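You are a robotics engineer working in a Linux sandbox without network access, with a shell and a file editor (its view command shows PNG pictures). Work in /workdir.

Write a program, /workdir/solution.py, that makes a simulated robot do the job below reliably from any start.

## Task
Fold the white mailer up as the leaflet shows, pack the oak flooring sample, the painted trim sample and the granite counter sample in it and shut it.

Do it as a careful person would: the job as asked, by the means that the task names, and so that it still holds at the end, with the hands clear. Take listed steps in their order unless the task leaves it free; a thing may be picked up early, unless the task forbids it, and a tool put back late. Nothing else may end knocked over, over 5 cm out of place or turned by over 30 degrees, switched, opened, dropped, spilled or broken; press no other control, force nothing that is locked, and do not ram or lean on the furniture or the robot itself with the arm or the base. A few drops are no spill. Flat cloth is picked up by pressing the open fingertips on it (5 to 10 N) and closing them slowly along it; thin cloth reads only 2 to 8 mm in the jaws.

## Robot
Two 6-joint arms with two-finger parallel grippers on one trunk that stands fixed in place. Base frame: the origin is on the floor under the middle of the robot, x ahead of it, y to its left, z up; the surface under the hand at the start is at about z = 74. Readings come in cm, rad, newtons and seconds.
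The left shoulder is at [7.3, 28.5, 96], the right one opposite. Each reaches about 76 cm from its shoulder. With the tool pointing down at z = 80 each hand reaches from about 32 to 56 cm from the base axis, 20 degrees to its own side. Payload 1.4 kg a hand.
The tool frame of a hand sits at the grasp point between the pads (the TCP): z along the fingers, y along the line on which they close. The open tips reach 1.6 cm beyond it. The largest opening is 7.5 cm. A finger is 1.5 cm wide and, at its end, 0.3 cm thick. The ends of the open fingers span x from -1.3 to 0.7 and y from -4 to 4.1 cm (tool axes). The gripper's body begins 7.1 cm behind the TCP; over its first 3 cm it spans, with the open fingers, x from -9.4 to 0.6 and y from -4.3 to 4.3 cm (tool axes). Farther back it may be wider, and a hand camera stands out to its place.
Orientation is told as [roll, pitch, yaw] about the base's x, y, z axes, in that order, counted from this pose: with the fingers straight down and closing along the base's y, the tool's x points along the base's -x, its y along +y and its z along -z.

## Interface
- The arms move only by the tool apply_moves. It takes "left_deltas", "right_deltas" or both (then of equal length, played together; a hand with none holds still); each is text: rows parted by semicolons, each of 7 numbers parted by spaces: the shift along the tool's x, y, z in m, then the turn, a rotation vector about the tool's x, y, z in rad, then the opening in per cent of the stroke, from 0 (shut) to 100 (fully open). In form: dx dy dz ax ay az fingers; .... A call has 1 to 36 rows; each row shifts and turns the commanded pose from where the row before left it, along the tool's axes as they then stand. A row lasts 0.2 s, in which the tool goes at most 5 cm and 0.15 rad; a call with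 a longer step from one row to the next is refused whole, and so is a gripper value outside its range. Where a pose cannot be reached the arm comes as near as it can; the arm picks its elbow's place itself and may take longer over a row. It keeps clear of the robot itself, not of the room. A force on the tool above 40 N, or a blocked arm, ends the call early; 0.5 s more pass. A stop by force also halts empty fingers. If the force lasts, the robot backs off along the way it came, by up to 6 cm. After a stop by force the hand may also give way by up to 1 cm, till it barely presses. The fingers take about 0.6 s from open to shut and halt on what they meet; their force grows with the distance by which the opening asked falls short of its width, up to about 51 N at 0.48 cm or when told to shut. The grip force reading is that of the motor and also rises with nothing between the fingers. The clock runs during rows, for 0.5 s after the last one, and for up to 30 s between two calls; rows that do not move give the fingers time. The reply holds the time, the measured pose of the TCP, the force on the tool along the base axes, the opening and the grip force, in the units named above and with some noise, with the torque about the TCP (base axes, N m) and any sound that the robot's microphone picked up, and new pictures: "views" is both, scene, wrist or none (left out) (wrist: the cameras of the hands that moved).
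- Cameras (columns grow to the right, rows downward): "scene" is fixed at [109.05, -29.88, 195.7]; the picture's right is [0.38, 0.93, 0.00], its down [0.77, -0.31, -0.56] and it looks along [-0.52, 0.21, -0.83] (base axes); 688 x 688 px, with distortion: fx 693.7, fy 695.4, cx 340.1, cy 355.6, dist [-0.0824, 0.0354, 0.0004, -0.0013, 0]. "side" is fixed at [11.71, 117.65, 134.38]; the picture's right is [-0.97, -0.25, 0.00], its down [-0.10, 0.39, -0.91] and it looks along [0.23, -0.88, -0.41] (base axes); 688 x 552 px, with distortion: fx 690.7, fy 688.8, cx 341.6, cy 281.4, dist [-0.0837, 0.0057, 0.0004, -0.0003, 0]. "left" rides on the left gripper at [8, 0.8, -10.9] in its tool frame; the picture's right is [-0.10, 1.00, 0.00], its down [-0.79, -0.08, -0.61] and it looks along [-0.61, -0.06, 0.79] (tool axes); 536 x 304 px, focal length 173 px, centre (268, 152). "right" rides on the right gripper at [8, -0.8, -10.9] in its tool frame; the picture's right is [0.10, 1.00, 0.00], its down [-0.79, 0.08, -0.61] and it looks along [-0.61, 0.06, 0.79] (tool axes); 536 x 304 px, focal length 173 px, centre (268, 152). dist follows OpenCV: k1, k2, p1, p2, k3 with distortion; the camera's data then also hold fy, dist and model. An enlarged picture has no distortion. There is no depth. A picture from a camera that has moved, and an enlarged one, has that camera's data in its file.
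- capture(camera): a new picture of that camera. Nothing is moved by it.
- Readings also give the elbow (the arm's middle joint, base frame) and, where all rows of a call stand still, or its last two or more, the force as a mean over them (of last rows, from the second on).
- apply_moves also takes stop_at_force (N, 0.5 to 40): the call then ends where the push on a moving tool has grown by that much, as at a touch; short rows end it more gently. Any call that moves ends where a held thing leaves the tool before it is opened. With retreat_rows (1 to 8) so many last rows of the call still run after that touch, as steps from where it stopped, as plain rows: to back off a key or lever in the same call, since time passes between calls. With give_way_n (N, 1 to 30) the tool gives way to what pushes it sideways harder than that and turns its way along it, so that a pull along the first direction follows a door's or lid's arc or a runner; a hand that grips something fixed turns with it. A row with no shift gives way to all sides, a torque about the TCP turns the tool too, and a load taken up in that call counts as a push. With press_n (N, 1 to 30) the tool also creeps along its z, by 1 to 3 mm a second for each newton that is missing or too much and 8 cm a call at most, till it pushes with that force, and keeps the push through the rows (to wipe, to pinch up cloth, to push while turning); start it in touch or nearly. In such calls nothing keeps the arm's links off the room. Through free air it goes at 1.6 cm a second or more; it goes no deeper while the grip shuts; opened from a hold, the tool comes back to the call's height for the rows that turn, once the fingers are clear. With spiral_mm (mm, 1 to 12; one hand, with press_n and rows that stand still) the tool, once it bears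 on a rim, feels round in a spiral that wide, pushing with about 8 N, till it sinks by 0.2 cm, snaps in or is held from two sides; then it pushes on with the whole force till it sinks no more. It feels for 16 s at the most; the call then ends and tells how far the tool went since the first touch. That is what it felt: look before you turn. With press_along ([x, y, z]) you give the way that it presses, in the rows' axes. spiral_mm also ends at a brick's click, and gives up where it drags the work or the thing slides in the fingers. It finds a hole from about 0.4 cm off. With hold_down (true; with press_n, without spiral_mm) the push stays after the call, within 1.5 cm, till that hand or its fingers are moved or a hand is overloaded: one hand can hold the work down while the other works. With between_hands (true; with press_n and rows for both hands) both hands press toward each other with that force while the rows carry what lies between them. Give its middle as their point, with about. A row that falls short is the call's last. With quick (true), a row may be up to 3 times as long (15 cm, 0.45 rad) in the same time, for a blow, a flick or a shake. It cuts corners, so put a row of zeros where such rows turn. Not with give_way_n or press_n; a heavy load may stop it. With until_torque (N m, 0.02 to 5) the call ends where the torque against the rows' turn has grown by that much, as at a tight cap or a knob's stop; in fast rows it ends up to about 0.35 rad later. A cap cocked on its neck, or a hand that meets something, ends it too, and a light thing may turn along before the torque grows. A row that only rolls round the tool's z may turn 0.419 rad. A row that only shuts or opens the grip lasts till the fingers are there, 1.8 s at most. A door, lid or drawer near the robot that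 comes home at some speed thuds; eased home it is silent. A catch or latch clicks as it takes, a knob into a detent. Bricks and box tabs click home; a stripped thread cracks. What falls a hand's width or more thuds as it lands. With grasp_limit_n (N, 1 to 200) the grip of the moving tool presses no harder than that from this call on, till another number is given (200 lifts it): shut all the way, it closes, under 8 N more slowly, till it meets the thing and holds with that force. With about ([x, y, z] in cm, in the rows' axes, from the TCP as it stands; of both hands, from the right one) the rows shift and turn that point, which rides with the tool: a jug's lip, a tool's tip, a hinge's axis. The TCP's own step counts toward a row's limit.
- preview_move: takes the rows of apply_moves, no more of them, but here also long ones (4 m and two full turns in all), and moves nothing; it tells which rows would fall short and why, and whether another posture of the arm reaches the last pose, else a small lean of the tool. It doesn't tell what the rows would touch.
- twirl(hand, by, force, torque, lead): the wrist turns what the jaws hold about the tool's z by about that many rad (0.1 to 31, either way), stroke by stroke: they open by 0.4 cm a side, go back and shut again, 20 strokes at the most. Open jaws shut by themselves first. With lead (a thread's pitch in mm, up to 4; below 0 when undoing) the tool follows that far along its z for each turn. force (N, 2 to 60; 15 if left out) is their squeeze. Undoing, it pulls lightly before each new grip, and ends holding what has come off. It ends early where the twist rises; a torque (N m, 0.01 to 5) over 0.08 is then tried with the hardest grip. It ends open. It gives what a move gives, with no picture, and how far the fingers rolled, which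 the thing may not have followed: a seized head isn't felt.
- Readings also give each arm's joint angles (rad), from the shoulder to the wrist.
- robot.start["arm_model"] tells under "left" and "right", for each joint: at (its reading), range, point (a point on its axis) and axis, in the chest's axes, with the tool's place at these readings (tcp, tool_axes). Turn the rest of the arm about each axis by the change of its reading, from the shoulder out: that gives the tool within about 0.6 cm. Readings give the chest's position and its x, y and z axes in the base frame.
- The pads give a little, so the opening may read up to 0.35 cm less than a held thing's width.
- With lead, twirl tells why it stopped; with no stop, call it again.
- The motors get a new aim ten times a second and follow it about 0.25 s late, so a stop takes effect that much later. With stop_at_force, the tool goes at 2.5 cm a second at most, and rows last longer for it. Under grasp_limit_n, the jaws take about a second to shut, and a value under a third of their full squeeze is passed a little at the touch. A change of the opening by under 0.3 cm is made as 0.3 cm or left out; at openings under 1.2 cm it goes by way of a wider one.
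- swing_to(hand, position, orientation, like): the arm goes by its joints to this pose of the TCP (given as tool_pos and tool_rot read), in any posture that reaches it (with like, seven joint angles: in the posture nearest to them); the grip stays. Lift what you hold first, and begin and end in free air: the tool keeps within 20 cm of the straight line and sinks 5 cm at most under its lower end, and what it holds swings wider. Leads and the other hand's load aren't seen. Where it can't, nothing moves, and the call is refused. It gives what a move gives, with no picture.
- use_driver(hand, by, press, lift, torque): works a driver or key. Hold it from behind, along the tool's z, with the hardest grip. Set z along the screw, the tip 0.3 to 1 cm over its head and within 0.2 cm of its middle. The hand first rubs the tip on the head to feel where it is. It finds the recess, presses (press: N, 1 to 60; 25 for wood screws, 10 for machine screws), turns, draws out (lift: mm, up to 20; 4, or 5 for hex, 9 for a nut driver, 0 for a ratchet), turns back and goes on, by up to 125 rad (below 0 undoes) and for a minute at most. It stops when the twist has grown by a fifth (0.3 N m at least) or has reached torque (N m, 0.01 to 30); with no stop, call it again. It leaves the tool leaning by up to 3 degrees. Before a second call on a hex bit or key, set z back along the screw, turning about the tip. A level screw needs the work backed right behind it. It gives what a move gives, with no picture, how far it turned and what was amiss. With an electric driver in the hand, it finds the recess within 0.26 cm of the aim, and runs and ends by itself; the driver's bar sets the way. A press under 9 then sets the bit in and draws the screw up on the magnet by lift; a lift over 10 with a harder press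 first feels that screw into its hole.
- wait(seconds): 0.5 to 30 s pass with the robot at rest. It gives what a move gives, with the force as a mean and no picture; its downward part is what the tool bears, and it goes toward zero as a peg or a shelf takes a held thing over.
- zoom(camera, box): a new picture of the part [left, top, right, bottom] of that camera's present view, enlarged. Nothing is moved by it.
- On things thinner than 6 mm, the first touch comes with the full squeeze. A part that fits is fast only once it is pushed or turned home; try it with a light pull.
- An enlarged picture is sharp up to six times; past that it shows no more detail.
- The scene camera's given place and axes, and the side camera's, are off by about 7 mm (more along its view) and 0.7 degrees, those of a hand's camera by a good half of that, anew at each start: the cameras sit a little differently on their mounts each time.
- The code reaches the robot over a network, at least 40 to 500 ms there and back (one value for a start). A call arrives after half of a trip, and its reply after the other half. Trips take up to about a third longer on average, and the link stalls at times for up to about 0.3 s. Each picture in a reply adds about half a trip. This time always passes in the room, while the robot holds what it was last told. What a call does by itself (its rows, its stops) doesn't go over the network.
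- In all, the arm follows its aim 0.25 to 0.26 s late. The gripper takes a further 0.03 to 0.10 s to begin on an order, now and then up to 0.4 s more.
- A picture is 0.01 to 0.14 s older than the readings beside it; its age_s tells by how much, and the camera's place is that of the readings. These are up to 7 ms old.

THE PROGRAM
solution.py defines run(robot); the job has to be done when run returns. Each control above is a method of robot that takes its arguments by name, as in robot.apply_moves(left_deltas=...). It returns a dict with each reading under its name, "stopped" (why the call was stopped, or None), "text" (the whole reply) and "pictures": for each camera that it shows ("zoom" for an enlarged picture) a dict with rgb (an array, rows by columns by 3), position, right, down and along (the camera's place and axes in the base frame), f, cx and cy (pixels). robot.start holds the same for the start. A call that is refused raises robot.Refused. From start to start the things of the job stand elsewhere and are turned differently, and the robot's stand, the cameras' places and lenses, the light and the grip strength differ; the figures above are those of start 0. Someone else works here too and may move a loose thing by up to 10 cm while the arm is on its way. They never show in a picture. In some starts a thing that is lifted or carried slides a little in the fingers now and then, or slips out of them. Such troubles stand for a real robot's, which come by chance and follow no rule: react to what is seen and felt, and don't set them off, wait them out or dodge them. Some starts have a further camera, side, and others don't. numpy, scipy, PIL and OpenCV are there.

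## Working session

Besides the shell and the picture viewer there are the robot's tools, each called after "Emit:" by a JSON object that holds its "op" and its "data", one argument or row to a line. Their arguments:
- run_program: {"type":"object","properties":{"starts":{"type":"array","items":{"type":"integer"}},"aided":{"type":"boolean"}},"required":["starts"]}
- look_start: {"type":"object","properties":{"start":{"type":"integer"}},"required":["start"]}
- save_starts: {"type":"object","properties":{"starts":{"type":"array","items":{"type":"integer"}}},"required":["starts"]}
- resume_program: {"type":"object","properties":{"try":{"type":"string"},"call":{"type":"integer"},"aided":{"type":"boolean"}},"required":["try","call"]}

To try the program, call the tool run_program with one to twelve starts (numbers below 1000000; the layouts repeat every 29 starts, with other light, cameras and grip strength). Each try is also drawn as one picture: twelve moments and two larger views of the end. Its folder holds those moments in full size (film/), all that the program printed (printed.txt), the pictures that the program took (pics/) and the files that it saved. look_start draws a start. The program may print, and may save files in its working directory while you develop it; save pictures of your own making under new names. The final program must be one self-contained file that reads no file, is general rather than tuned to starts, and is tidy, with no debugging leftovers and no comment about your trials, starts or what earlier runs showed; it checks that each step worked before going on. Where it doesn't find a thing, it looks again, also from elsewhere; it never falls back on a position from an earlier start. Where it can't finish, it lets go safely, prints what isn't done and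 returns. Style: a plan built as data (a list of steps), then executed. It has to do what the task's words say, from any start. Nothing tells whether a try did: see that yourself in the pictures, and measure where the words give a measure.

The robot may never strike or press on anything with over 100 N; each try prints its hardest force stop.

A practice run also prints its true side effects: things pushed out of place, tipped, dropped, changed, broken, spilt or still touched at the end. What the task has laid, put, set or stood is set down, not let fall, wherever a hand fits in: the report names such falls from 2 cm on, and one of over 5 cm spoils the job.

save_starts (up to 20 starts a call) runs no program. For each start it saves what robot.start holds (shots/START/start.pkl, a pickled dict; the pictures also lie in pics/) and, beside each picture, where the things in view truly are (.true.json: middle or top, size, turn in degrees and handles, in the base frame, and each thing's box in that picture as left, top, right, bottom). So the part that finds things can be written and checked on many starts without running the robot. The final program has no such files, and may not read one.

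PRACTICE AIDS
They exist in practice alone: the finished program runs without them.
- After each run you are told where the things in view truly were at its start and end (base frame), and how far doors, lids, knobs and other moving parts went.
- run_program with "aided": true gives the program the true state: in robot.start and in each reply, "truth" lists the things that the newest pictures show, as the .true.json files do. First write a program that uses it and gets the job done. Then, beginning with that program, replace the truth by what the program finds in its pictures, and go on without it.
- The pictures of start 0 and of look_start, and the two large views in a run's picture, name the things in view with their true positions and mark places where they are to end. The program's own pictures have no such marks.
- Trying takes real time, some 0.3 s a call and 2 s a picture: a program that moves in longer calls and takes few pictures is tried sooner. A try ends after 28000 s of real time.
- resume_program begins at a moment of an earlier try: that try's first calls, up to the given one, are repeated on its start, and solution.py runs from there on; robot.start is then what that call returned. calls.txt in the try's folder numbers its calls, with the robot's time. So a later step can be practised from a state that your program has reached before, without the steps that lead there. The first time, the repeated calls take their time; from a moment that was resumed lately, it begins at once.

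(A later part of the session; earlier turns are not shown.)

```bash
cd /workdir/dev; cat src/30_truth.py src/40_hands.py src/50_steps.py
```

```text
import os
SHOOT=('slid','front lifted','front folded','released','ear lifted','ear folded','inner lifted','over ear','back held','outer up','pushed','side let go','gripped','over box','packed','lid held','tuck folded','lid let go','wings let go','by lid','end')
class Eyes:
    """Stand-in for vision: reads the truth."""
    def __init__(self, rig):
        self.rig=rig; self.angle={n:0. for n in CREASES}; self.place=np.zeros(3); self.n=0; self.shown={}; self.samples={}; self.note(rig.reply)
    def note(self,r):
        for t in r.get('truth') or []:
            n=t['name']
            if n=='white mailer': self.place=vec(*t['centre'][:2],wrapped(t['yaw']+90)); self.tilt=t.get('tilt')
            elif 'now' in t and n.startswith('white mailer'): self.angle[n[13:].replace('lid wing','wing').replace('tuck flap','tuck')]=t['now']
            elif 'sample' in n: self.samples[n]=t
    def look(self,tag='',at=(0,0,4),rad=24):
        R=self.rig.robot
        if hasattr(R,'snap'): self.note(self.rig.take(R.wait(.3))); R.snap(tag)
        else:
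            name='side' if 'side' in R.start['pictures'] else 'scene'; cam=R.start['pictures'][name]
            P=vec(*self.place[:2],TABLE)+about(Z,self.place[2])@vec(*at)-cam['position']; u,v=vec(P@cam['right'],P@cam['down'])/(P@cam['along'])*cam['f']+[cam['cx'],cam['cy']]; r=rad*cam['f']/np.linalg.norm(P); H,W=cam['rgb'].shape[:2]
            if tag in SHOOT:
                for c in ('left','right'): self.note(R.capture(camera=c))
            if tag in ('slid','front folded','back held','side let go','wings let go','end'): self.note(R.capture(camera='scene'))
            o=R.zoom(camera=name,box=[int(max(0,u-r)),int(max(0,v-r*H/W)),int(min(W,u+r)),int(min(H,v+r*H/W))]); self.note(o)
            im=o['pictures']['zoom']['rgb'][...,::-1].copy(); cv2.putText(im,'%d %s'%(self.n,tag),(3,22),0,.8,(0,255,255),2); cv2.imwrite('s%02d.png'%self.n,im); self.n+=1
        if tag not in os.environ.get("QUIET","").split(","): log('%d %-12s t%.0f'%(self.n-1,tag,self.rig.reply['t']),np.round(self.place,1),'tilt %.0f'%self.tilt,' '.join('%s=%.0f'%(''.join(w[0] for w in n.split()) if ' ' in n else n,a) for n,a in self.angle.items() if abs(a-self.shown.get(n,0))>1.5 and not self.shown.update({n:a})),*([] if hasattr(R,'snap') else ['\n        ']+['%s tip %s gap %.2f F %s'%(NAME[s][0],np.round(about(Z,-self.place[2])@(a.pose()[0]+a.pose()[1]@FINGERTIP-vec(*self.place[:2],TABLE)),1),a.gap,np.round(a.force)) for s,a in self.rig.arms.items()]))


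# ---------------------------------------------------------------- moves in the mailer's frame

def tool(heading=0, lean=0, bank=0):
    """A turn of the left tool: about the vertical, then fingers forward, then fingers toward its right."""
    return about(Z, heading) @ about(Y, -lean) @ about(X, -bank) @ DOWN


def sided(side, name):
    return NAME[side] + " " + name


class Hands:
    """The moves that the steps are made of."""

    def __init__(self, rig, eyes):
        self.rig, self.eyes = rig, eyes

    def frame(self, side, place=None):
        """The matrix and origin that take the mailer's frame, mirrored for the right side, to the base."""
        x, y, heading = self.eyes.place if place is None else place
        return about(Z, heading) @ np.diag([1, side, 1]), vec(x, y, TABLE)

    def key(self, side, at, turn, gap=0, finger=0, push=(0, 0, 0), pace=3, place=None):
        """The key with the fingertips' middle (or the pad of finger +1 or -1) at a point."""
        axes, origin = self.frame(side, place)
        position = origin + axes @ (vec(*at) - turn @ (FINGERTIP + finger * gap / 2 * Y))
        return Key(position, axes @ turn @ np.diag([1, side, 1]), gap, axes @ vec(*push), pace)

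    def tip(self, side, finger=0):
        """Where the fingertips have got to."""
        arm, (axes, origin) = self.rig.arms[side], self.frame(side)
        position, turn = arm.pose()
        return axes.T @ (position + turn @ (FINGERTIP + side * finger * arm.gap / 2 * Y) - origin)

    def move(self, side, *keys, **options):
        self.rig.move({side: keys}, **options)

    def route(self, side, key, height=9):
        """Keys that go up to the height, swing over and come down to the key."""
        arm = self.rig.arms[side]
        start, end = (k._replace(position=vec(*k.position[:2], max(k.position[2], TABLE + height + 1.6)),
                                 push=np.zeros(3), pace=4) for k in (arm.key, key))
        return [arm.key._replace(push=np.zeros(3))] * 2 * bool(arm.key.push.any()) + [start] + arm.swing(start, end) + [key]

    def reach(self, keys, height=9):
        """Brings the hands to keys in free air."""
        paths = {side: self.route(side, key, height) for side, key in keys.items()}
        if len(paths) == 2:
            shifts = [key.position[1] - self.rig.arms[side].key.position[1] for side, key in keys.items()]
            behind = RIGHT if sum(shifts) > 0 else LEFT
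            paths[behind] = [self.rig.arms[behind].key] * int(min(6, abs(sum(shifts)) / 4)) + paths[behind]
        self.rig.move(paths)
        for side in keys:
            self.rig.settle(side)

    def rest_key(self, side):
        return self.key(side, (-4, 25, 13), tool(-30, 15), FULL_GAP)

    def rest(self, *sides):
        self.reach({side: self.rest_key(side) for side in sides})

    def let_go(self, side, gap, away):
        """Eases off where the hand stands, opens it and takes it away."""
        arm = self.rig.arms[side]
        key = Key(*arm.pose(), arm.key.gap, np.zeros(3), 3)
        self.move(side, key, key._replace(gap=gap), key._replace(gap=gap),
                  key._replace(gap=gap, position=key.position + self.frame(side)[0] @ away))

    def press_keys(self, side, at, turn, force):
        """The keys above a point of the flat card, on it and pressing on it."""
        return (self.key(side, (*at, 2.5), turn), self.key(side, (*at, 0), turn, pace=1.3),
                self.key(side, (*at, CARD), turn, push=-force * Z))

    def arrive(self, side, key, hold, height=9):
        """Brings one hand to a key in free air, and the other down on the blank unless it is there already."""
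        held = self.rig.arms[-side].key
        if held.push.any() and np.linalg.norm(held.position - hold[-1].position) < 1.2:
            self.reach({side: key}, height)
        else:
            self.reach({side: key, -side: hold[0]}, height)
            self.move(-side, *hold[1:])

    def lift_edge(self, side, hinge, inward, width, start, top, turn, finger, hold, gaps, drag, overhang=False, pull=0, height=9):
        """Presses a pad against a flap's edge and takes it up, while the other hand holds the blank."""
        def ray(angle):
            return sin(angle) * Z - cos(angle) * inward

        def key(at, angle=0, **more):
            return self.key(side, at, turn, np.interp(angle, (25, 65), gaps), finger, **more)

        press, rise = 8, width * sin(start)
        overlap = 1.3 if overhang else np.clip(rise - 0.4, 0, 1.3)
        edge = vec(*hinge, 0) + width * ray(start) + overlap * turn[:, 2]
        free = overhang or rise > 0.7
        light = hold[-1]._replace(push=-9 * Z)
        self.arrive(side, key(edge - 1.2 * inward + (2.2 + overlap) * Z), (*hold[:-1], light) if pull and not free else hold, height)
        if free:
            self.move(side, key(edge - 1.2 * inward, pace=1.3), key(edge, pace=0.8))
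            angles, down = np.arange(start, top, 7), 0
        else:
            down = 4
            if pull:
                spot, back = edge - 0.9 * inward, -self.frame(side)[0] @ inward
                self.move(side, key(spot - 0.2 * Z, pace=1.3), key(spot, push=-5 * Z), key(spot, push=2 * inward - 6 * Z))
                self.move(-side, *[light._replace(position=light.position + pull * back, push=light.push + 4.5 * back, pace=0.7)] * 2)
                self.eyes.note(self.rig.reply); log('      pulled', self.eyes.place, np.round(self.tip(side, finger) - edge, 2))
                self.move(-side, hold[-1]._replace(position=light.position + 0.9 * back))
                edge = self.tip(side, finger) * [1, 1, 0]
                self.move(side, key(edge, push=5 * inward - 5 * Z), key(edge, push=press * inward - down * Z))
            else:
                self.move(side, key(edge - 1.2 * inward - 0.2 * Z, pace=1.3), key(edge - 1.2 * inward, push=-3 * Z),
                          key(edge, push=-down * Z, pace=0.8), *(key(edge, push=share * press * inward - down * Z) for share in (0, 0.5, 1)))
            log('      pre', np.round(self.tip(side, finger) - edge, 2), np.degrees(rotvec(self.frame(side)[0].T @ self.rig.arms[side].pose()[1] @ np.diag([1, side, 1]) @ turn.T)).round(0), 'F', (self.frame(side)[0].T @ self.rig.arms[side].force).round(0))
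            edge = self.tip(side, finger) + max(0, (edge - self.tip(side, finger)) @ inward - 0.3) * inward
            angles = [a for a in (0, 0.25, 0.5, 1, 2, 4, 7, 10, *range(18, 90, 10)) if a < top]
        centre = edge - width * ray(start * (not down))
        keys = [key(centre + width * ray(angle), angle, pace=0.5 if angle < 30 else 0.9,
                    push=np.interp(angle, (0, 0.5, 1, 2, 10), (-0.6 * down, -0.4 * down, -0.1 * down, 0, drag)) * ray(angle + 90)
                    - np.interp(angle, (20, 60), (press, 3)) * ray(angle)) for angle in (*angles, top)]
        end = centre + width * ray(top)
        if width > 7:
            self.move(side, *keys); keys = []; self.eyes.note(self.rig.reply)
            log('      TOP %.0f: %.1f' % (top, self.eyes.angle['front wall']), np.round(self.tip(side, finger) - end, 1), self.eyes.place)
        self.move(side, *keys, key(end, top), key(end - 0.5 * inward + (2 + overlap) * Z, top, pace=1.5))

    def crease(self, side, hinge, flat, normal, radius, turn, start, end, dwell, force, overlap=0, bear=0):
        """Keys that push a flap round its hinge with the shut fingers, keep it there and let it come back.

        While the flap is too low for the tips to get under it, its edge lies `overlap` up the fingers.
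        """
        def key(angle, push, pace=1.4):
            ray, onward = cos(angle) * flat + sin(angle) * normal, cos(angle) * normal - sin(angle) * flat
            at = hinge + radius * ray - 0.6 * onward
            if overlap and turn[:, 2] @ onward < 0:
                at = at + overlap * (ray + turn[:, 2])
            return self.key(side, at, turn, push=push * onward, pace=pace)

        keys = [key(angle, force) for angle in np.linspace(start, end, 2 + int((end - start) / 20))]
        return keys + [keys[-1]._replace(push=keys[-1].push - bear * Z)] * round(dwell / 0.2) + [key(end - 20, 0), key(end - 40, 0)]


# ---------------------------------------------------------------- the steps

class Job(Hands):
    def slide_to(self, place):
        """Drags the blank by a fingertip on each side wall."""
        turn, at, start = tool(-20, 5, 10), (-2, 13), self.eyes.place.copy()
        places = np.linspace(start, place, 2 + int(np.linalg.norm((place - start) * [1, 1, 0.25]) / 1.2))
        paths = {}
        for side in SIDES:
            keys = [self.key(side, (*at, CARD), turn, push=-8 * Z, pace=2, place=p) for p in places]
            pull = unit(keys[-1].position - keys[0].position + 1e-6)
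            paths[side] = [*self.press_keys(side, at, turn, 8), *(k._replace(push=k.push + 6 * pull) for k in keys[1:]),
                           keys[-1]._replace(push=keys[-1].push + 7 * pull),
                           *[self.key(side, (*at, CARD), turn, place=place)] * 2, self.key(side, (*at, 4), turn, place=place)]
        self.reach({side: keys[0] for side, keys in paths.items()})
        self.rig.move({side: keys[1:] for side, keys in paths.items()})
        self.eyes.look('slid')

    def floor_hold(self, side, at):
        return self.press_keys(side, at, tool(-10, 5, 15), 20)

    def lift_back_ear(self, side, attempt=0):
        self.lift_edge(side, (8.4 - 0.6 * attempt, 9), -Y, 4.85, self.eyes.angle[sided(side, "back ear")], 72,
                       tool(0, 0, 11 + 3 * attempt), 1, self.floor_hold(-side, (4, 6)), (6, 5), 1.5)
        self.eyes.look('ear lifted')

    def fold_back_ear(self, side):
        turn, hinge = tool(0, 12, 25), vec(8.4, 9, 0.15)
        self.arrive(side, self.key(side, hinge + (0, 6, 6), turn), self.floor_hold(-side, (4, 6)), 7)
        self.move(side, self.key(side, hinge + (0, 6, 1), turn, pace=2),
                  *self.crease(side, hinge, Y, Z, 3.6, turn, 30, 172, 1.6, 2, 1.2), self.key(side, hinge + (0, 0, 8), turn))
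        self.eyes.look('ear folded')

    def inner_rise(self, side):
        return sum(self.eyes.angle[sided(side, name)] for name in ("outer wall", "wall top", "inner wall"))

    def lift_inner_wall(self, side, attempt=0):
        self.lift_edge(side, (2 - attempt, 16.9), -Y, 6.9, self.inner_rise(side), 66,
                       tool(0, 0, 11 + 3 * attempt), 1, self.floor_hold(-side, (4, 6)), (6, 6), 1.6)
        self.eyes.look('inner lifted')

    def take_back_ear(self, side, lean, goal):
        """Grips a back ear and gives the keys that hold the back wall at any angle by it."""
        def key(angle, gap, back=0, **more):
            turn = tool(0, lean + angle - wall)
            along, out = 4.2, 2.3
            at = vec(5.4 + along * cos(angle) - out * sin(angle), 9, 0.15 + along * sin(angle) + out * cos(angle))
            return self.key(side, at - back * turn[:, 2], turn, gap, **more)

        wall = self.eyes.angle["back wall"]
        self.reach({side: key(wall, 4, 5)})
        self.eyes.look('over ear')
        wall = self.eyes.angle["back wall"]
        self.move(side, key(wall, 4, 4), key(wall, 4, pace=1.5), key(wall, 0), key(wall, 0), grasp_limit_n=60)
        return [key(angle, 0, push=-(2 + angle / 20) * Z, pace=1) for angle in np.linspace(wall, goal, 2 + int((goal - wall) / 7))]

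    def raise_back_wall(self):
        hold = self.press_keys(RIGHT, (-1.5, 13.5), tool(-15, 15, 10), 12)
        self.reach({RIGHT: hold[0]})
        self.move(RIGHT, *hold[1:])
        stroke = self.take_back_ear(LEFT, 5, 42)
        self.move(LEFT, *stroke)
        self.eyes.look('back half')
        stroke = self.take_back_ear(RIGHT, 5, 88)
        self.eyes.look('both')
        self.let_go(LEFT, 4, 7 * Z)
        self.eyes.look('left off')
        self.move(RIGHT, *stroke)
        self.eyes.look('back held')

    hold_turn = (-20, 5, 28)

    def front_hold(self, side, y):
        return self.press_keys(side, (4.2, y), tool(*self.hold_turn), 21)

    def lift_front_wall(self, side, overhang, pull, lean=0, top=76, attempt=0):
        self.lift_edge(side, (-5.4, 4.5 + 0.4 * attempt), X, 7.06, self.eyes.angle["front wall"], top, tool(-90, lean, -11), -1,
                       self.front_hold(-side, 2), (FULL_GAP, 2.5), 2.2, overhang, pull, 2.5 if self.rig.arms[-side].key.push.any() else 9)
        if top > 20: self.eyes.look('front lifted')

    def fold_front_wall(self, side):
        turn, hinge = tool(-90, 30, 0), vec(-5.4, 6, 0.15)
        keys = self.crease(side, hinge, -X, Z, 5, turn, self.eyes.angle["front wall"], 155, 5.0, 3, 2, 9)
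        self.arrive(side, self.key(side, hinge + (-8, 0, 6), turn), self.front_hold(-side, 4), 6)
        self.move(side, self.key(side, hinge + (-8, 0, 1.2), turn, pace=2), *keys[:-2])
        self.eyes.look('front over')
        self.move(side, *keys[-2:], self.key(side, hinge + (0, 0, 10), turn))
        self.eyes.look('front folded')

    def fold_front_ear(self, side):
        wall = self.eyes.angle["front wall"]

        def on_wall(angle, height, gap, **more):
            at = vec(-5.4 - height * cos(angle), 6.3, 0.15 + height * sin(angle))
            return self.key(-side, at, tool(-90, 35, angle - 90), gap, **more)

        turn, hinge = tool(-90, 38, 10), vec(-5.7, 9, 3.8)
        self.reach({-side: on_wall(90, 10, 5), side: self.key(side, hinge + (-2.5, 3.4, 6), turn)})
        self.rig.move({-side: [on_wall(90, 4.8, 5, pace=2), on_wall(90, 4.8, 0), on_wall(90, 4.8, 0), on_wall(84, 4.8, 0, push=-8 * Z)],
                       side: [self.key(side, hinge + (-2.5, 3.4, 0), turn, pace=2)]}, grasp_limit_n=30)
        self.eyes.look('wall held')
        self.move(side, *self.crease(side, hinge, Y, X, 3.4, turn, 0, 155, 2.0, 1.5), self.key(side, hinge + (3, 3, 6), turn))
        self.eyes.look('front ear')
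        self.move(-side, on_wall(90, 4.8, 0), on_wall(90, 4.8, 3), on_wall(90, 10, 3))
        self.eyes.look('released')

    def roll_side(self, side):
        def key(y, z, lean, bank, gap=0, **more):
            return self.key(side, (0.5, y, z), tool(0, lean, bank), gap, -1, **{"pace": 1.2, **more})

        self.reach({side: key(26, 2.5, 10, 50)}, 10)
        keys = [key(26, 0.8, 10, 50), key(21, 0.9, 10, 50)]
        for angle, radius, lean, bank in ((20, 11.8, 12, 50), (40, 11.8, 20, 45), (60, 11.8, 30, 40), (80, 11.8, 40, 35), (100, 11.8, 42, 30)):
            keys.append(key(9.33 + radius * cos(angle), radius * sin(angle), lean, bank))
        self.move(side, *keys)
        self.eyes.look('outer up')
        keys = []
        for angle, bank, gap in ((120, 26, 4), (140, 22, 7.5), (160, 18, 7.5), (185, 16, 7.5), (210, 12, 6.5), (235, 6, 4.5)):
            keys.append(key(9 + 4.6 * cos(angle), 7.1 + 4.6 * sin(angle), 42, bank, gap))
        self.move(side, *keys)
        self.eyes.look('inner down')
        self.move(side, self.key(side, (1, 9, 3.3), tool(0, 42), 2, pace=1), *[self.key(side, (1, 9, 3.3), tool(0, 42), 0)] * 3, grasp_limit_n=8)
        self.eyes.look('pinched')

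    def seat_side(self, side):
        self.move(side, self.key(side, (1.5, 9, 1.6), tool(0, 42), 0, push=-12 * Z, pace=0.5), *[self.key(side, (1.5, 9, 1.6), tool(0, 42), 0, push=-14 * Z)] * 2)
        self.eyes.look('pushed')
        if self.eyes.angle[sided(side, 'wall top')] < 84:
            self.move(side, *[self.key(side, (1.5, 9, 1.0), tool(0, 42), 0, push=-16 * Z, pace=0.5)] * 4, grasp_limit_n=25)
            self.eyes.look('pushed 2')
        self.move(side, self.key(side, (1.5, 9, 2.6), tool(0, 42), 0, push=-6 * Z))

    def release_back_ear(self):
        self.let_go(RIGHT, 2, 6 * Z)
        self.eyes.look('ear let go')

    def release_side(self, side):
        self.let_go(side, 3, 8 * Z - 2 * X)
        self.eyes.look('side let go')

    def pack(self, name, layer):
        t = self.eyes.samples[name]; width = t['size'][1]
        side = LEFT if (about(Z, -self.eyes.place[2]) @ (vec(*t['centre']) - vec(*self.eyes.place[:2], 0)))[1] > 0 else RIGHT
        arm = self.rig.arms[side]

        def grip(place, lean, height, gap, **more):
            return self.key(side, (0, 0, 0.35 + 0.55 * sin(lean) + height), tool(-90, lean), gap, place=place, **more)

        def ease(place, lean):
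            return min(0.25, *(arm.solve(*grip(place, lean, height, 0)[:2])[1] for height in (0, 5))) - lean / 1000

        place, lean = max(((vec(*t['centre'][:2], t['yaw'] + turn), lean) for turn in (90, -90) for lean in (25, 32, 40)), key=lambda c: ease(*c))
        log('     ', name, side, place, lean, ease(place, lean))
        if ease(place, lean) < 0:
            raise Trouble("out of reach")
        self.reach({side: grip(place, lean, 4, FULL_GAP), -side: self.rest_key(-side)}, 10)
        self.move(side, grip(place, lean, 0, FULL_GAP, pace=1.3), *[grip(place, lean, 0, 0)] * 3, grasp_limit_n=60)
        self.eyes.look('gripped')
        floor = CARD + 1.6 * layer
        beside = self.key(side, (-1, 21, 11), tool(-90, lean))
        self.move(side, grip(place, lean, 3, 0, pace=1.5), *self.route(side, beside, 5)[1:], grip(None, lean, 10.5, 0))
        self.eyes.look('over box')
        self.move(side, grip(None, lean, floor + 1, 0, pace=1.8), grip(None, lean, floor, 0, pace=0.6), grip(None, lean, floor, 0, push=-3 * Z))
        self.eyes.look('set down')
        self.move(side, *[grip(None, lean, floor, width + 0.7)] * 4, grip(None, lean, 11, width + 0.7, pace=2), beside._replace(gap=width + 0.7))
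        self.eyes.look('packed')

    def on_lid(self, tilt, bend, beyond, y):
        """A point on the tuck, or for `beyond` below 0 on the lid, with the lid tilted forward from upright."""
        angle = tilt + bend * (beyond > 0)
        hinge = vec(5.4 + 7.06 * cos(self.eyes.angle["back wall"]), y, 7.2)
        return hinge + 10.39 * vec(-sin(tilt), 0, cos(tilt)) + beyond * vec(-sin(angle), 0, cos(angle))

    def lid_tilt(self):
        return self.eyes.angle["back wall"] + self.eyes.angle["lid"] - 90

    def fold_tuck(self):
        def clamp(tilt, y, gap, **more):
            return self.key(RIGHT, self.on_lid(tilt, 0, -3.2, y), about(Y, -tilt) @ tool(-89, 73), gap, **more)

        def key(bend, radius=4.4, y=5, **more):
            return self.key(LEFT, self.on_lid(0, bend, radius, y), tool(-78, 72), **{"pace": 1.4, **more})

        tilt = self.lid_tilt()
        behind = tilt * 3.4 + self.eyes.angle["tuck"] - 40
        self.reach({LEFT: key(behind, 5, 13, pace=3), RIGHT: clamp(tilt, 16, 5)}, 18)
        self.move(RIGHT, clamp(tilt, 6.8, 5, pace=2), *[clamp(tilt, 6.8, 0)] * 3, clamp(0, 6.8, 0, push=-5 * Z), grasp_limit_n=40)
        self.eyes.look('lid held')
        self.move(LEFT, key(behind, 5, pace=2), *(key(bend) for bend in (*range(-10, 140, 20), *[140] * 5)))
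        self.eyes.look('tuck over')
        self.move(LEFT, key(110), key(80), key(60, 6, 13, pace=3), self.wing_key(LEFT, -15, 10, 1))
        self.eyes.look('tuck folded')

    def release_lid(self):
        self.let_go(RIGHT, 3, 9 * Y + 3 * Z)
        self.move(RIGHT, self.wing_key(RIGHT, -15, 10, 1))
        self.eyes.look('lid let go')

    def wing_key(self, side, angle, radius, gap, **more):
        """The key with the jaws' front finger at an angle round a wing's hinge."""
        turn = tool(np.interp(angle, (60, 140), (-78, -89)), 70)
        return self.key(side, (5.4 - radius * sin(angle), 8.2 + radius * cos(angle), 12.2), turn, gap, -1, **more)

    def fold_wing(self, side):
        self.move(side, self.wing_key(side, -15, 8, 1), self.wing_key(side, -20, 4.2, 1),
                  *(self.wing_key(side, angle, radius, gap, pace=1.2) for angle, radius, gap in (
                      (10, 4.2, 0), (35, 4.2, 2), (60, 4.2, 5), (85, 4, 6), (110, 3.6, 6), (130, 3.4, 5))))
        self.eyes.look('wing swept')
        self.move(side, self.wing_key(side, 160, 3, 2.4, pace=1), *[self.wing_key(side, 174, 3, 0)] * 3, grasp_limit_n=15)
        self.eyes.look('wing pinched')

    def release_wings(self):
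        self.rig.wait(2)
        self.rig.move({side: [self.wing_key(side, 130, 3.4, 5, pace=1.5), self.wing_key(side, 90, 4, 6), self.wing_key(side, 30, 9, 6)] for side in SIDES})
        self.eyes.look('wings let go')

    def shut_lid(self):
        def straddle(tilt, bend, y=5.3, slack=0, down=3.3, **more):
            ends = self.on_lid(tilt, bend, -3.3, y), self.on_lid(tilt, bend, down, y)
            fingers, span = tool(-78, 70)[:, 2], ends[0] - ends[1]
            span = span - Y * (span @ fingers) / fingers[1]
            turn = np.column_stack([cross(unit(span), fingers), unit(span), fingers])
            gap = min(FULL_GAP, np.linalg.norm(span) + 0.35 + slack)
            return self.key(LEFT, sum(ends) / 2 - (0.55 + slack / 2) * turn[:, 0], turn, gap, **more)

        def press(tilt, roll, lean, gap=FULL_GAP, **more):
            turn = tool(-78, lean) @ about(Z, roll)
            return self.key(LEFT, self.on_lid(tilt, 0, -3.3, 5.3) + 0.15 * Z - 0.55 * turn[:, 0], turn, gap, 1, **more)

        tilt, bend = self.lid_tilt(), self.eyes.angle["tuck"]
        self.rig.move({LEFT: [straddle(tilt, bend, 13, 2)], RIGHT: [self.wing_key(RIGHT, 30, 14, 6)]})
        self.rig.settle(LEFT)
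        self.eyes.look('by lid')
        self.move(LEFT, straddle(tilt, bend, slack=2, pace=2), straddle(tilt, bend),
                  *(straddle(t, max(b, bend), pace=1.2) for t, b in ((12, 85), (24, 100), (36, 112), (47, 118))))
        self.eyes.look('lid 47')
        self.move(LEFT, *(straddle(t, b, down=d, pace=0.8) for t, b, d in ((55, 120, 3.3), (63, 118, 3), (70, 110, 2.2))))
        self.eyes.look('lid 63')
        self.move(LEFT, press(74, 10, 66, 5.5, pace=0.8), press(82, -5, 58, pace=0.8), press(90, -10, 45, pace=0.8),
                  *[press(90, -10, 45, push=-7 * Z)] * 8)
        self.eyes.look('lid down')
        self.move(LEFT, press(90, -10, 45), self.key(LEFT, (-3, 8, 14), tool(-78, 45), FULL_GAP, pace=1.5))
        self.eyes.look('lid let go')
        self.rig.wait(3)
        self.eyes.look('end')
```

```bash
cd /workdir/dev; cat exp/head.py exp/e18.py build.sh pre.py t.py; wc -l sim.py
```

```text
import pickle, traceback
np.set_printoptions(suppress=True, precision=2, linewidth=200)
def log(*a):
    open('log.txt', 'a').write(' '.join(str(x) for x in a) + '\n')
STARTS = {0:(31.9,-15.1),1:(27.4,-9.0),2:(28.7,-6.6),3:(29.7,3.5),4:(31.4,-7.4),5:(41.1,-4.9),6:(46.6,-1.5),7:(36.2,-7.3),8:(27.7,2.4),9:(42.3,-3.1),10:(38.4,-13.7),11:(42.4,-3.4),12:(43.0,-4.9),13:(39.1,-1.0),14:(41.3,10.7),15:(27.5,-10.3),16:(44.5,0.8),17:(42.9,-3.2),18:(44.2,-13.9),19:(36.2,-24.5),20:(46.0,8.7),21:(42.6,-1.4),22:(42.2,9.3),23:(42.8,-4.4),24:(41.0,3.7),25:(39.4,3.9),26:(38.7,8.5),27:(33.1,4.4),28:(34.7,-6.1)}
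def which(place): return min(STARTS, key=lambda s: np.hypot(*(vec(*STARTS[s]) - place[:2])))
class Tap:
    """Records every call."""
    def __init__(s, robot): s.r = robot; s.start = robot.start; s.Refused = robot.Refused; s.n = 0; s.rec = []; s.keep('start', {}, robot.start)
    def keep(s, name, kw, r):
        s.rec.append((name, kw, {k: v for k, v in r.items() if k != 'pictures'}, {c: {**p, 'rgb': cv2.imencode('.png', p['rgb'])[1]} for c, p in r.get('pictures', {}).items() if c != 'zoom'}))
    def dump(s): pickle.dump(s.rec, open('rec.pkl', 'wb'))
    def __getattr__(s, name):
        if name == 'snap': raise AttributeError(name)
        f = getattr(s.r, name)
        def call(**kw):
            r = f(**kw); s.n += 1; s.keep(name, kw, r)
            extra = [l for l in r['text'].split('\n') if not l.startswith(('t:', 'left_', 'right_', 'chest', 'truth')) and 'pics/' not in l and 'joints allow' not in l and l.strip()]
            if extra and name not in ('zoom', 'capture'): log('   call', s.n, '|'.join(extra)[:230])
            return r
        return call
HOLDING = ('raise_back_wall', 'roll_side', 'seat_side', 'release_back_ear', 'fold_wing', 'release_lid', 'pack')
def play(J, steps):
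    states = {}; troubles = 0
    for step in steps:
        check = step[-1] if callable(step[-1]) else None
        name, *a = step[:-1] if check else step
        if name == 'slide_to' and check(): continue
        for attempt in range(4):
            log('==', name, a, 'call', J.rig.robot.n)
            states[J.rig.robot.n] = ({s: {**m.__dict__, 'key': tuple(m.key)} for s, m in J.rig.arms.items()}, J.eyes.place.copy(), dict(J.eyes.angle), dict(J.eyes.samples))
            pickle.dump(states, open('states.pkl', 'wb'))
            try: getattr(J, name)(*a, *([attempt] if name.startswith('lift') else []))
            except Trouble as e:
                log('TROUBLE', e)
                for s in SIDES: log('   ', NAME[s], J.tip(s), J.rig.arms[s].force, J.rig.arms[s].joints)
                J.eyes.look('TROUBLE'); J.rig.robot.dump()
                if str(e) != 'out of reach':
                    troubles += 1
                    if troubles > 5 or name in HOLDING: return
                    try:
                        for s in SIDES: J.let_go(s, 3, 8 * Z + 3 * Y)
                    except Trouble as e: return log('TROUBLE again', e)
                    if not check and attempt < 1: continue
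            except Exception: log(traceback.format_exc()); J.rig.robot.dump(); return
            J.rig.robot.dump()
            if not check or check(): break
        else:
            if name != 'slide_to': return log('GAVE UP')
def run(robot):
    rig = Rig(Tap(robot)); J = Job(rig, Eyes(rig)); s = which(J.eyes.place); log('start', s, J.eyes.place); A = J.eyes.angle
    goal, side, pulls, work = {24: ((36, 1, -1), 1, (), None), 25: ((36, 1, -3), 1, (), None), 9: ((40, -2, 3), 1, (), None),
        4: ((37.5, -10, 8), 1, (0, 0, 1.2, 1.2, 0), (37, -6, -3)), 28: ((37.5, -5, -22), -1, (0, 0, 1.2, 1.2, 0), (37, -4, -12)),
        7: ((37.5, -6, -5), 1, (1.2, 1.2, 0, 1.2, 1.2), None), 2: ((34.5, -10, 6), 1, (1.2, 0, 1.2, 0, 0), (35, -7, 2)),
        0: ((37.5, -12, 12), 1, (1.2, 0, 1.2, 0, 1.2), (37, -8, 5))}[s]
    goal = vec(*goal); work = goal if work is None else vec(*work)
    if side < 0: J.hold_turn = (0, 0, 35)
    J.trial = lambda pull: J.lift_front_wall(side, False, pull, 0, 6.5)
    plan = [('slide_to', goal, lambda: np.linalg.norm((J.eyes.place - goal) * [1, .5, .25]) < 1.0)]
    plan += [('trial', v) for v in pulls[:-1]]
    plan += [('lift_front_wall', side, not pulls, pulls[-1] if pulls else 0, 0, 76, lambda: A['front wall'] >= 22), ('fold_front_wall', side), ('fold_front_ear', 1), ('fold_front_ear', -1)]
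    plan += [('slide_to', work, lambda: np.linalg.norm((J.eyes.place - work) * [1, .6, .25]) < 2)]
    for d in SIDES:
        plan += [('lift_back_ear', d, lambda d=d: A[sided(d, 'back ear')] > 14), ('fold_back_ear', d), ('lift_inner_wall', d, lambda d=d: J.inner_rise(d) > 11)]
    plan += [('raise_back_wall',), ('roll_side', 1), ('seat_side', 1), ('release_back_ear',), ('roll_side', -1), ('seat_side', -1), ('release_side', 1), ('release_side', -1)]
    plan += [('pack', n, i) for i, n in enumerate(('oak flooring sample', 'painted trim sample', 'granite counter sample'))]
    plan += [('fold_tuck',), ('fold_wing', 1), ('release_lid',), ('fold_wing', -1), ('release_wings',), ('shut_lid',)]
    play(J, plan)
#!/bin/bash
# usage: build.sh exp/NAME.py   (aided experiment)
cd /workdir/dev; cat src/10_model.py src/20_arm.py src/30_truth.py src/40_hands.py src/5*.py exp/head.py $1 > ../solution.py; python3 -m py_compile ../solution.py && wc -l ../solution.py
"""pre-flight: runs the built solution.py on the stand-in. usage: pre.py x y heading edge"""
import sys,os; sys.path.insert(0,'/workdir/dev'); import sim
os.makedirs('/tmp/pre',exist_ok=True); os.chdir('/tmp/pre'); os.system('rm -f /tmp/pre/*')
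a=[float(x) for x in sys.argv[1:]]; r=sim.Robot(box=a[:3],edge=a[3]); g={'__name__':'sol'}; exec(open('/workdir/solution.py').read(),g); g['run'](r)
os.system('cut -c1-170 log.txt | grep -v "^     " | tail -%s'%os.environ.get('N','12'))
"""usage in scripts: from t import *; J=job(state or box...)"""
import sys,os,time,glob; sys.path.insert(0,'/workdir/dev')
import sim
from sim import pickle
def log(*a): print(*a)
def source(vis=False): return ''.join(open(f).read() for f in sorted(glob.glob('/workdir/dev/src/[1-5]*.py')) if ('truth' in f)<=(not vis) and ('eyes' in f)<=vis)
exec(source(os.environ.get('VIS')=='1'))
np.set_printoptions(suppress=True,precision=2,linewidth=200)
def job(state=None,**kw):
    r=sim.Robot(**kw)
    if state:
        r.load(open('/workdir/dev/st/%s.pk'%state,'rb').read()); r.start=r.reply('both')
    rig=Rig(r); J=Job(rig,Eyes(rig))
    if state:
        for s,a in pickle.load(open('/workdir/dev/st/%s.arm'%state,'rb')).items(): a['key']=Key(*a['key']); rig.arms[s].__dict__.update(a)
    return J,r
def keep(J,name):
    os.makedirs('/workdir/dev/st',exist_ok=True); open('/workdir/dev/st/%s.pk'%name,'wb').write(J.rig.robot.save())
    pickle.dump({s:{**a.__dict__,'key':tuple(a.key)} for s,a in J.rig.arms.items()},open('/workdir/dev/st/%s.arm'%name,'wb'))
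def do(J,name,*a):
    r=J.rig.robot; r.hits={}; r.near={}; t=r.d.time
    try: getattr(J,name)(*a)
    except Trouble as e: print('TROUBLE',e,[v for k,v in J.rig.reply.items() if 'reach' in k]); r.snap('TROUBLE'); return False
    finally:
        H={}
        for (a_,b),v in r.hits.items(): k=a_[0]+a_[2:] if a_[1] in 'pn' else a_; H[k+'>'+b]=max(H.get(k+'>'+b,0),v)
        print('==',name,a,'%.0fs'%(r.d.time-t),' '.join('%s:%s/%s/%s@%s'%(k,*v) for k,v in r.near.items()),'|',' '.join('%s %.0f'%x for x in H.items() if x[1]>.2))
    return True
252 sim.py
```

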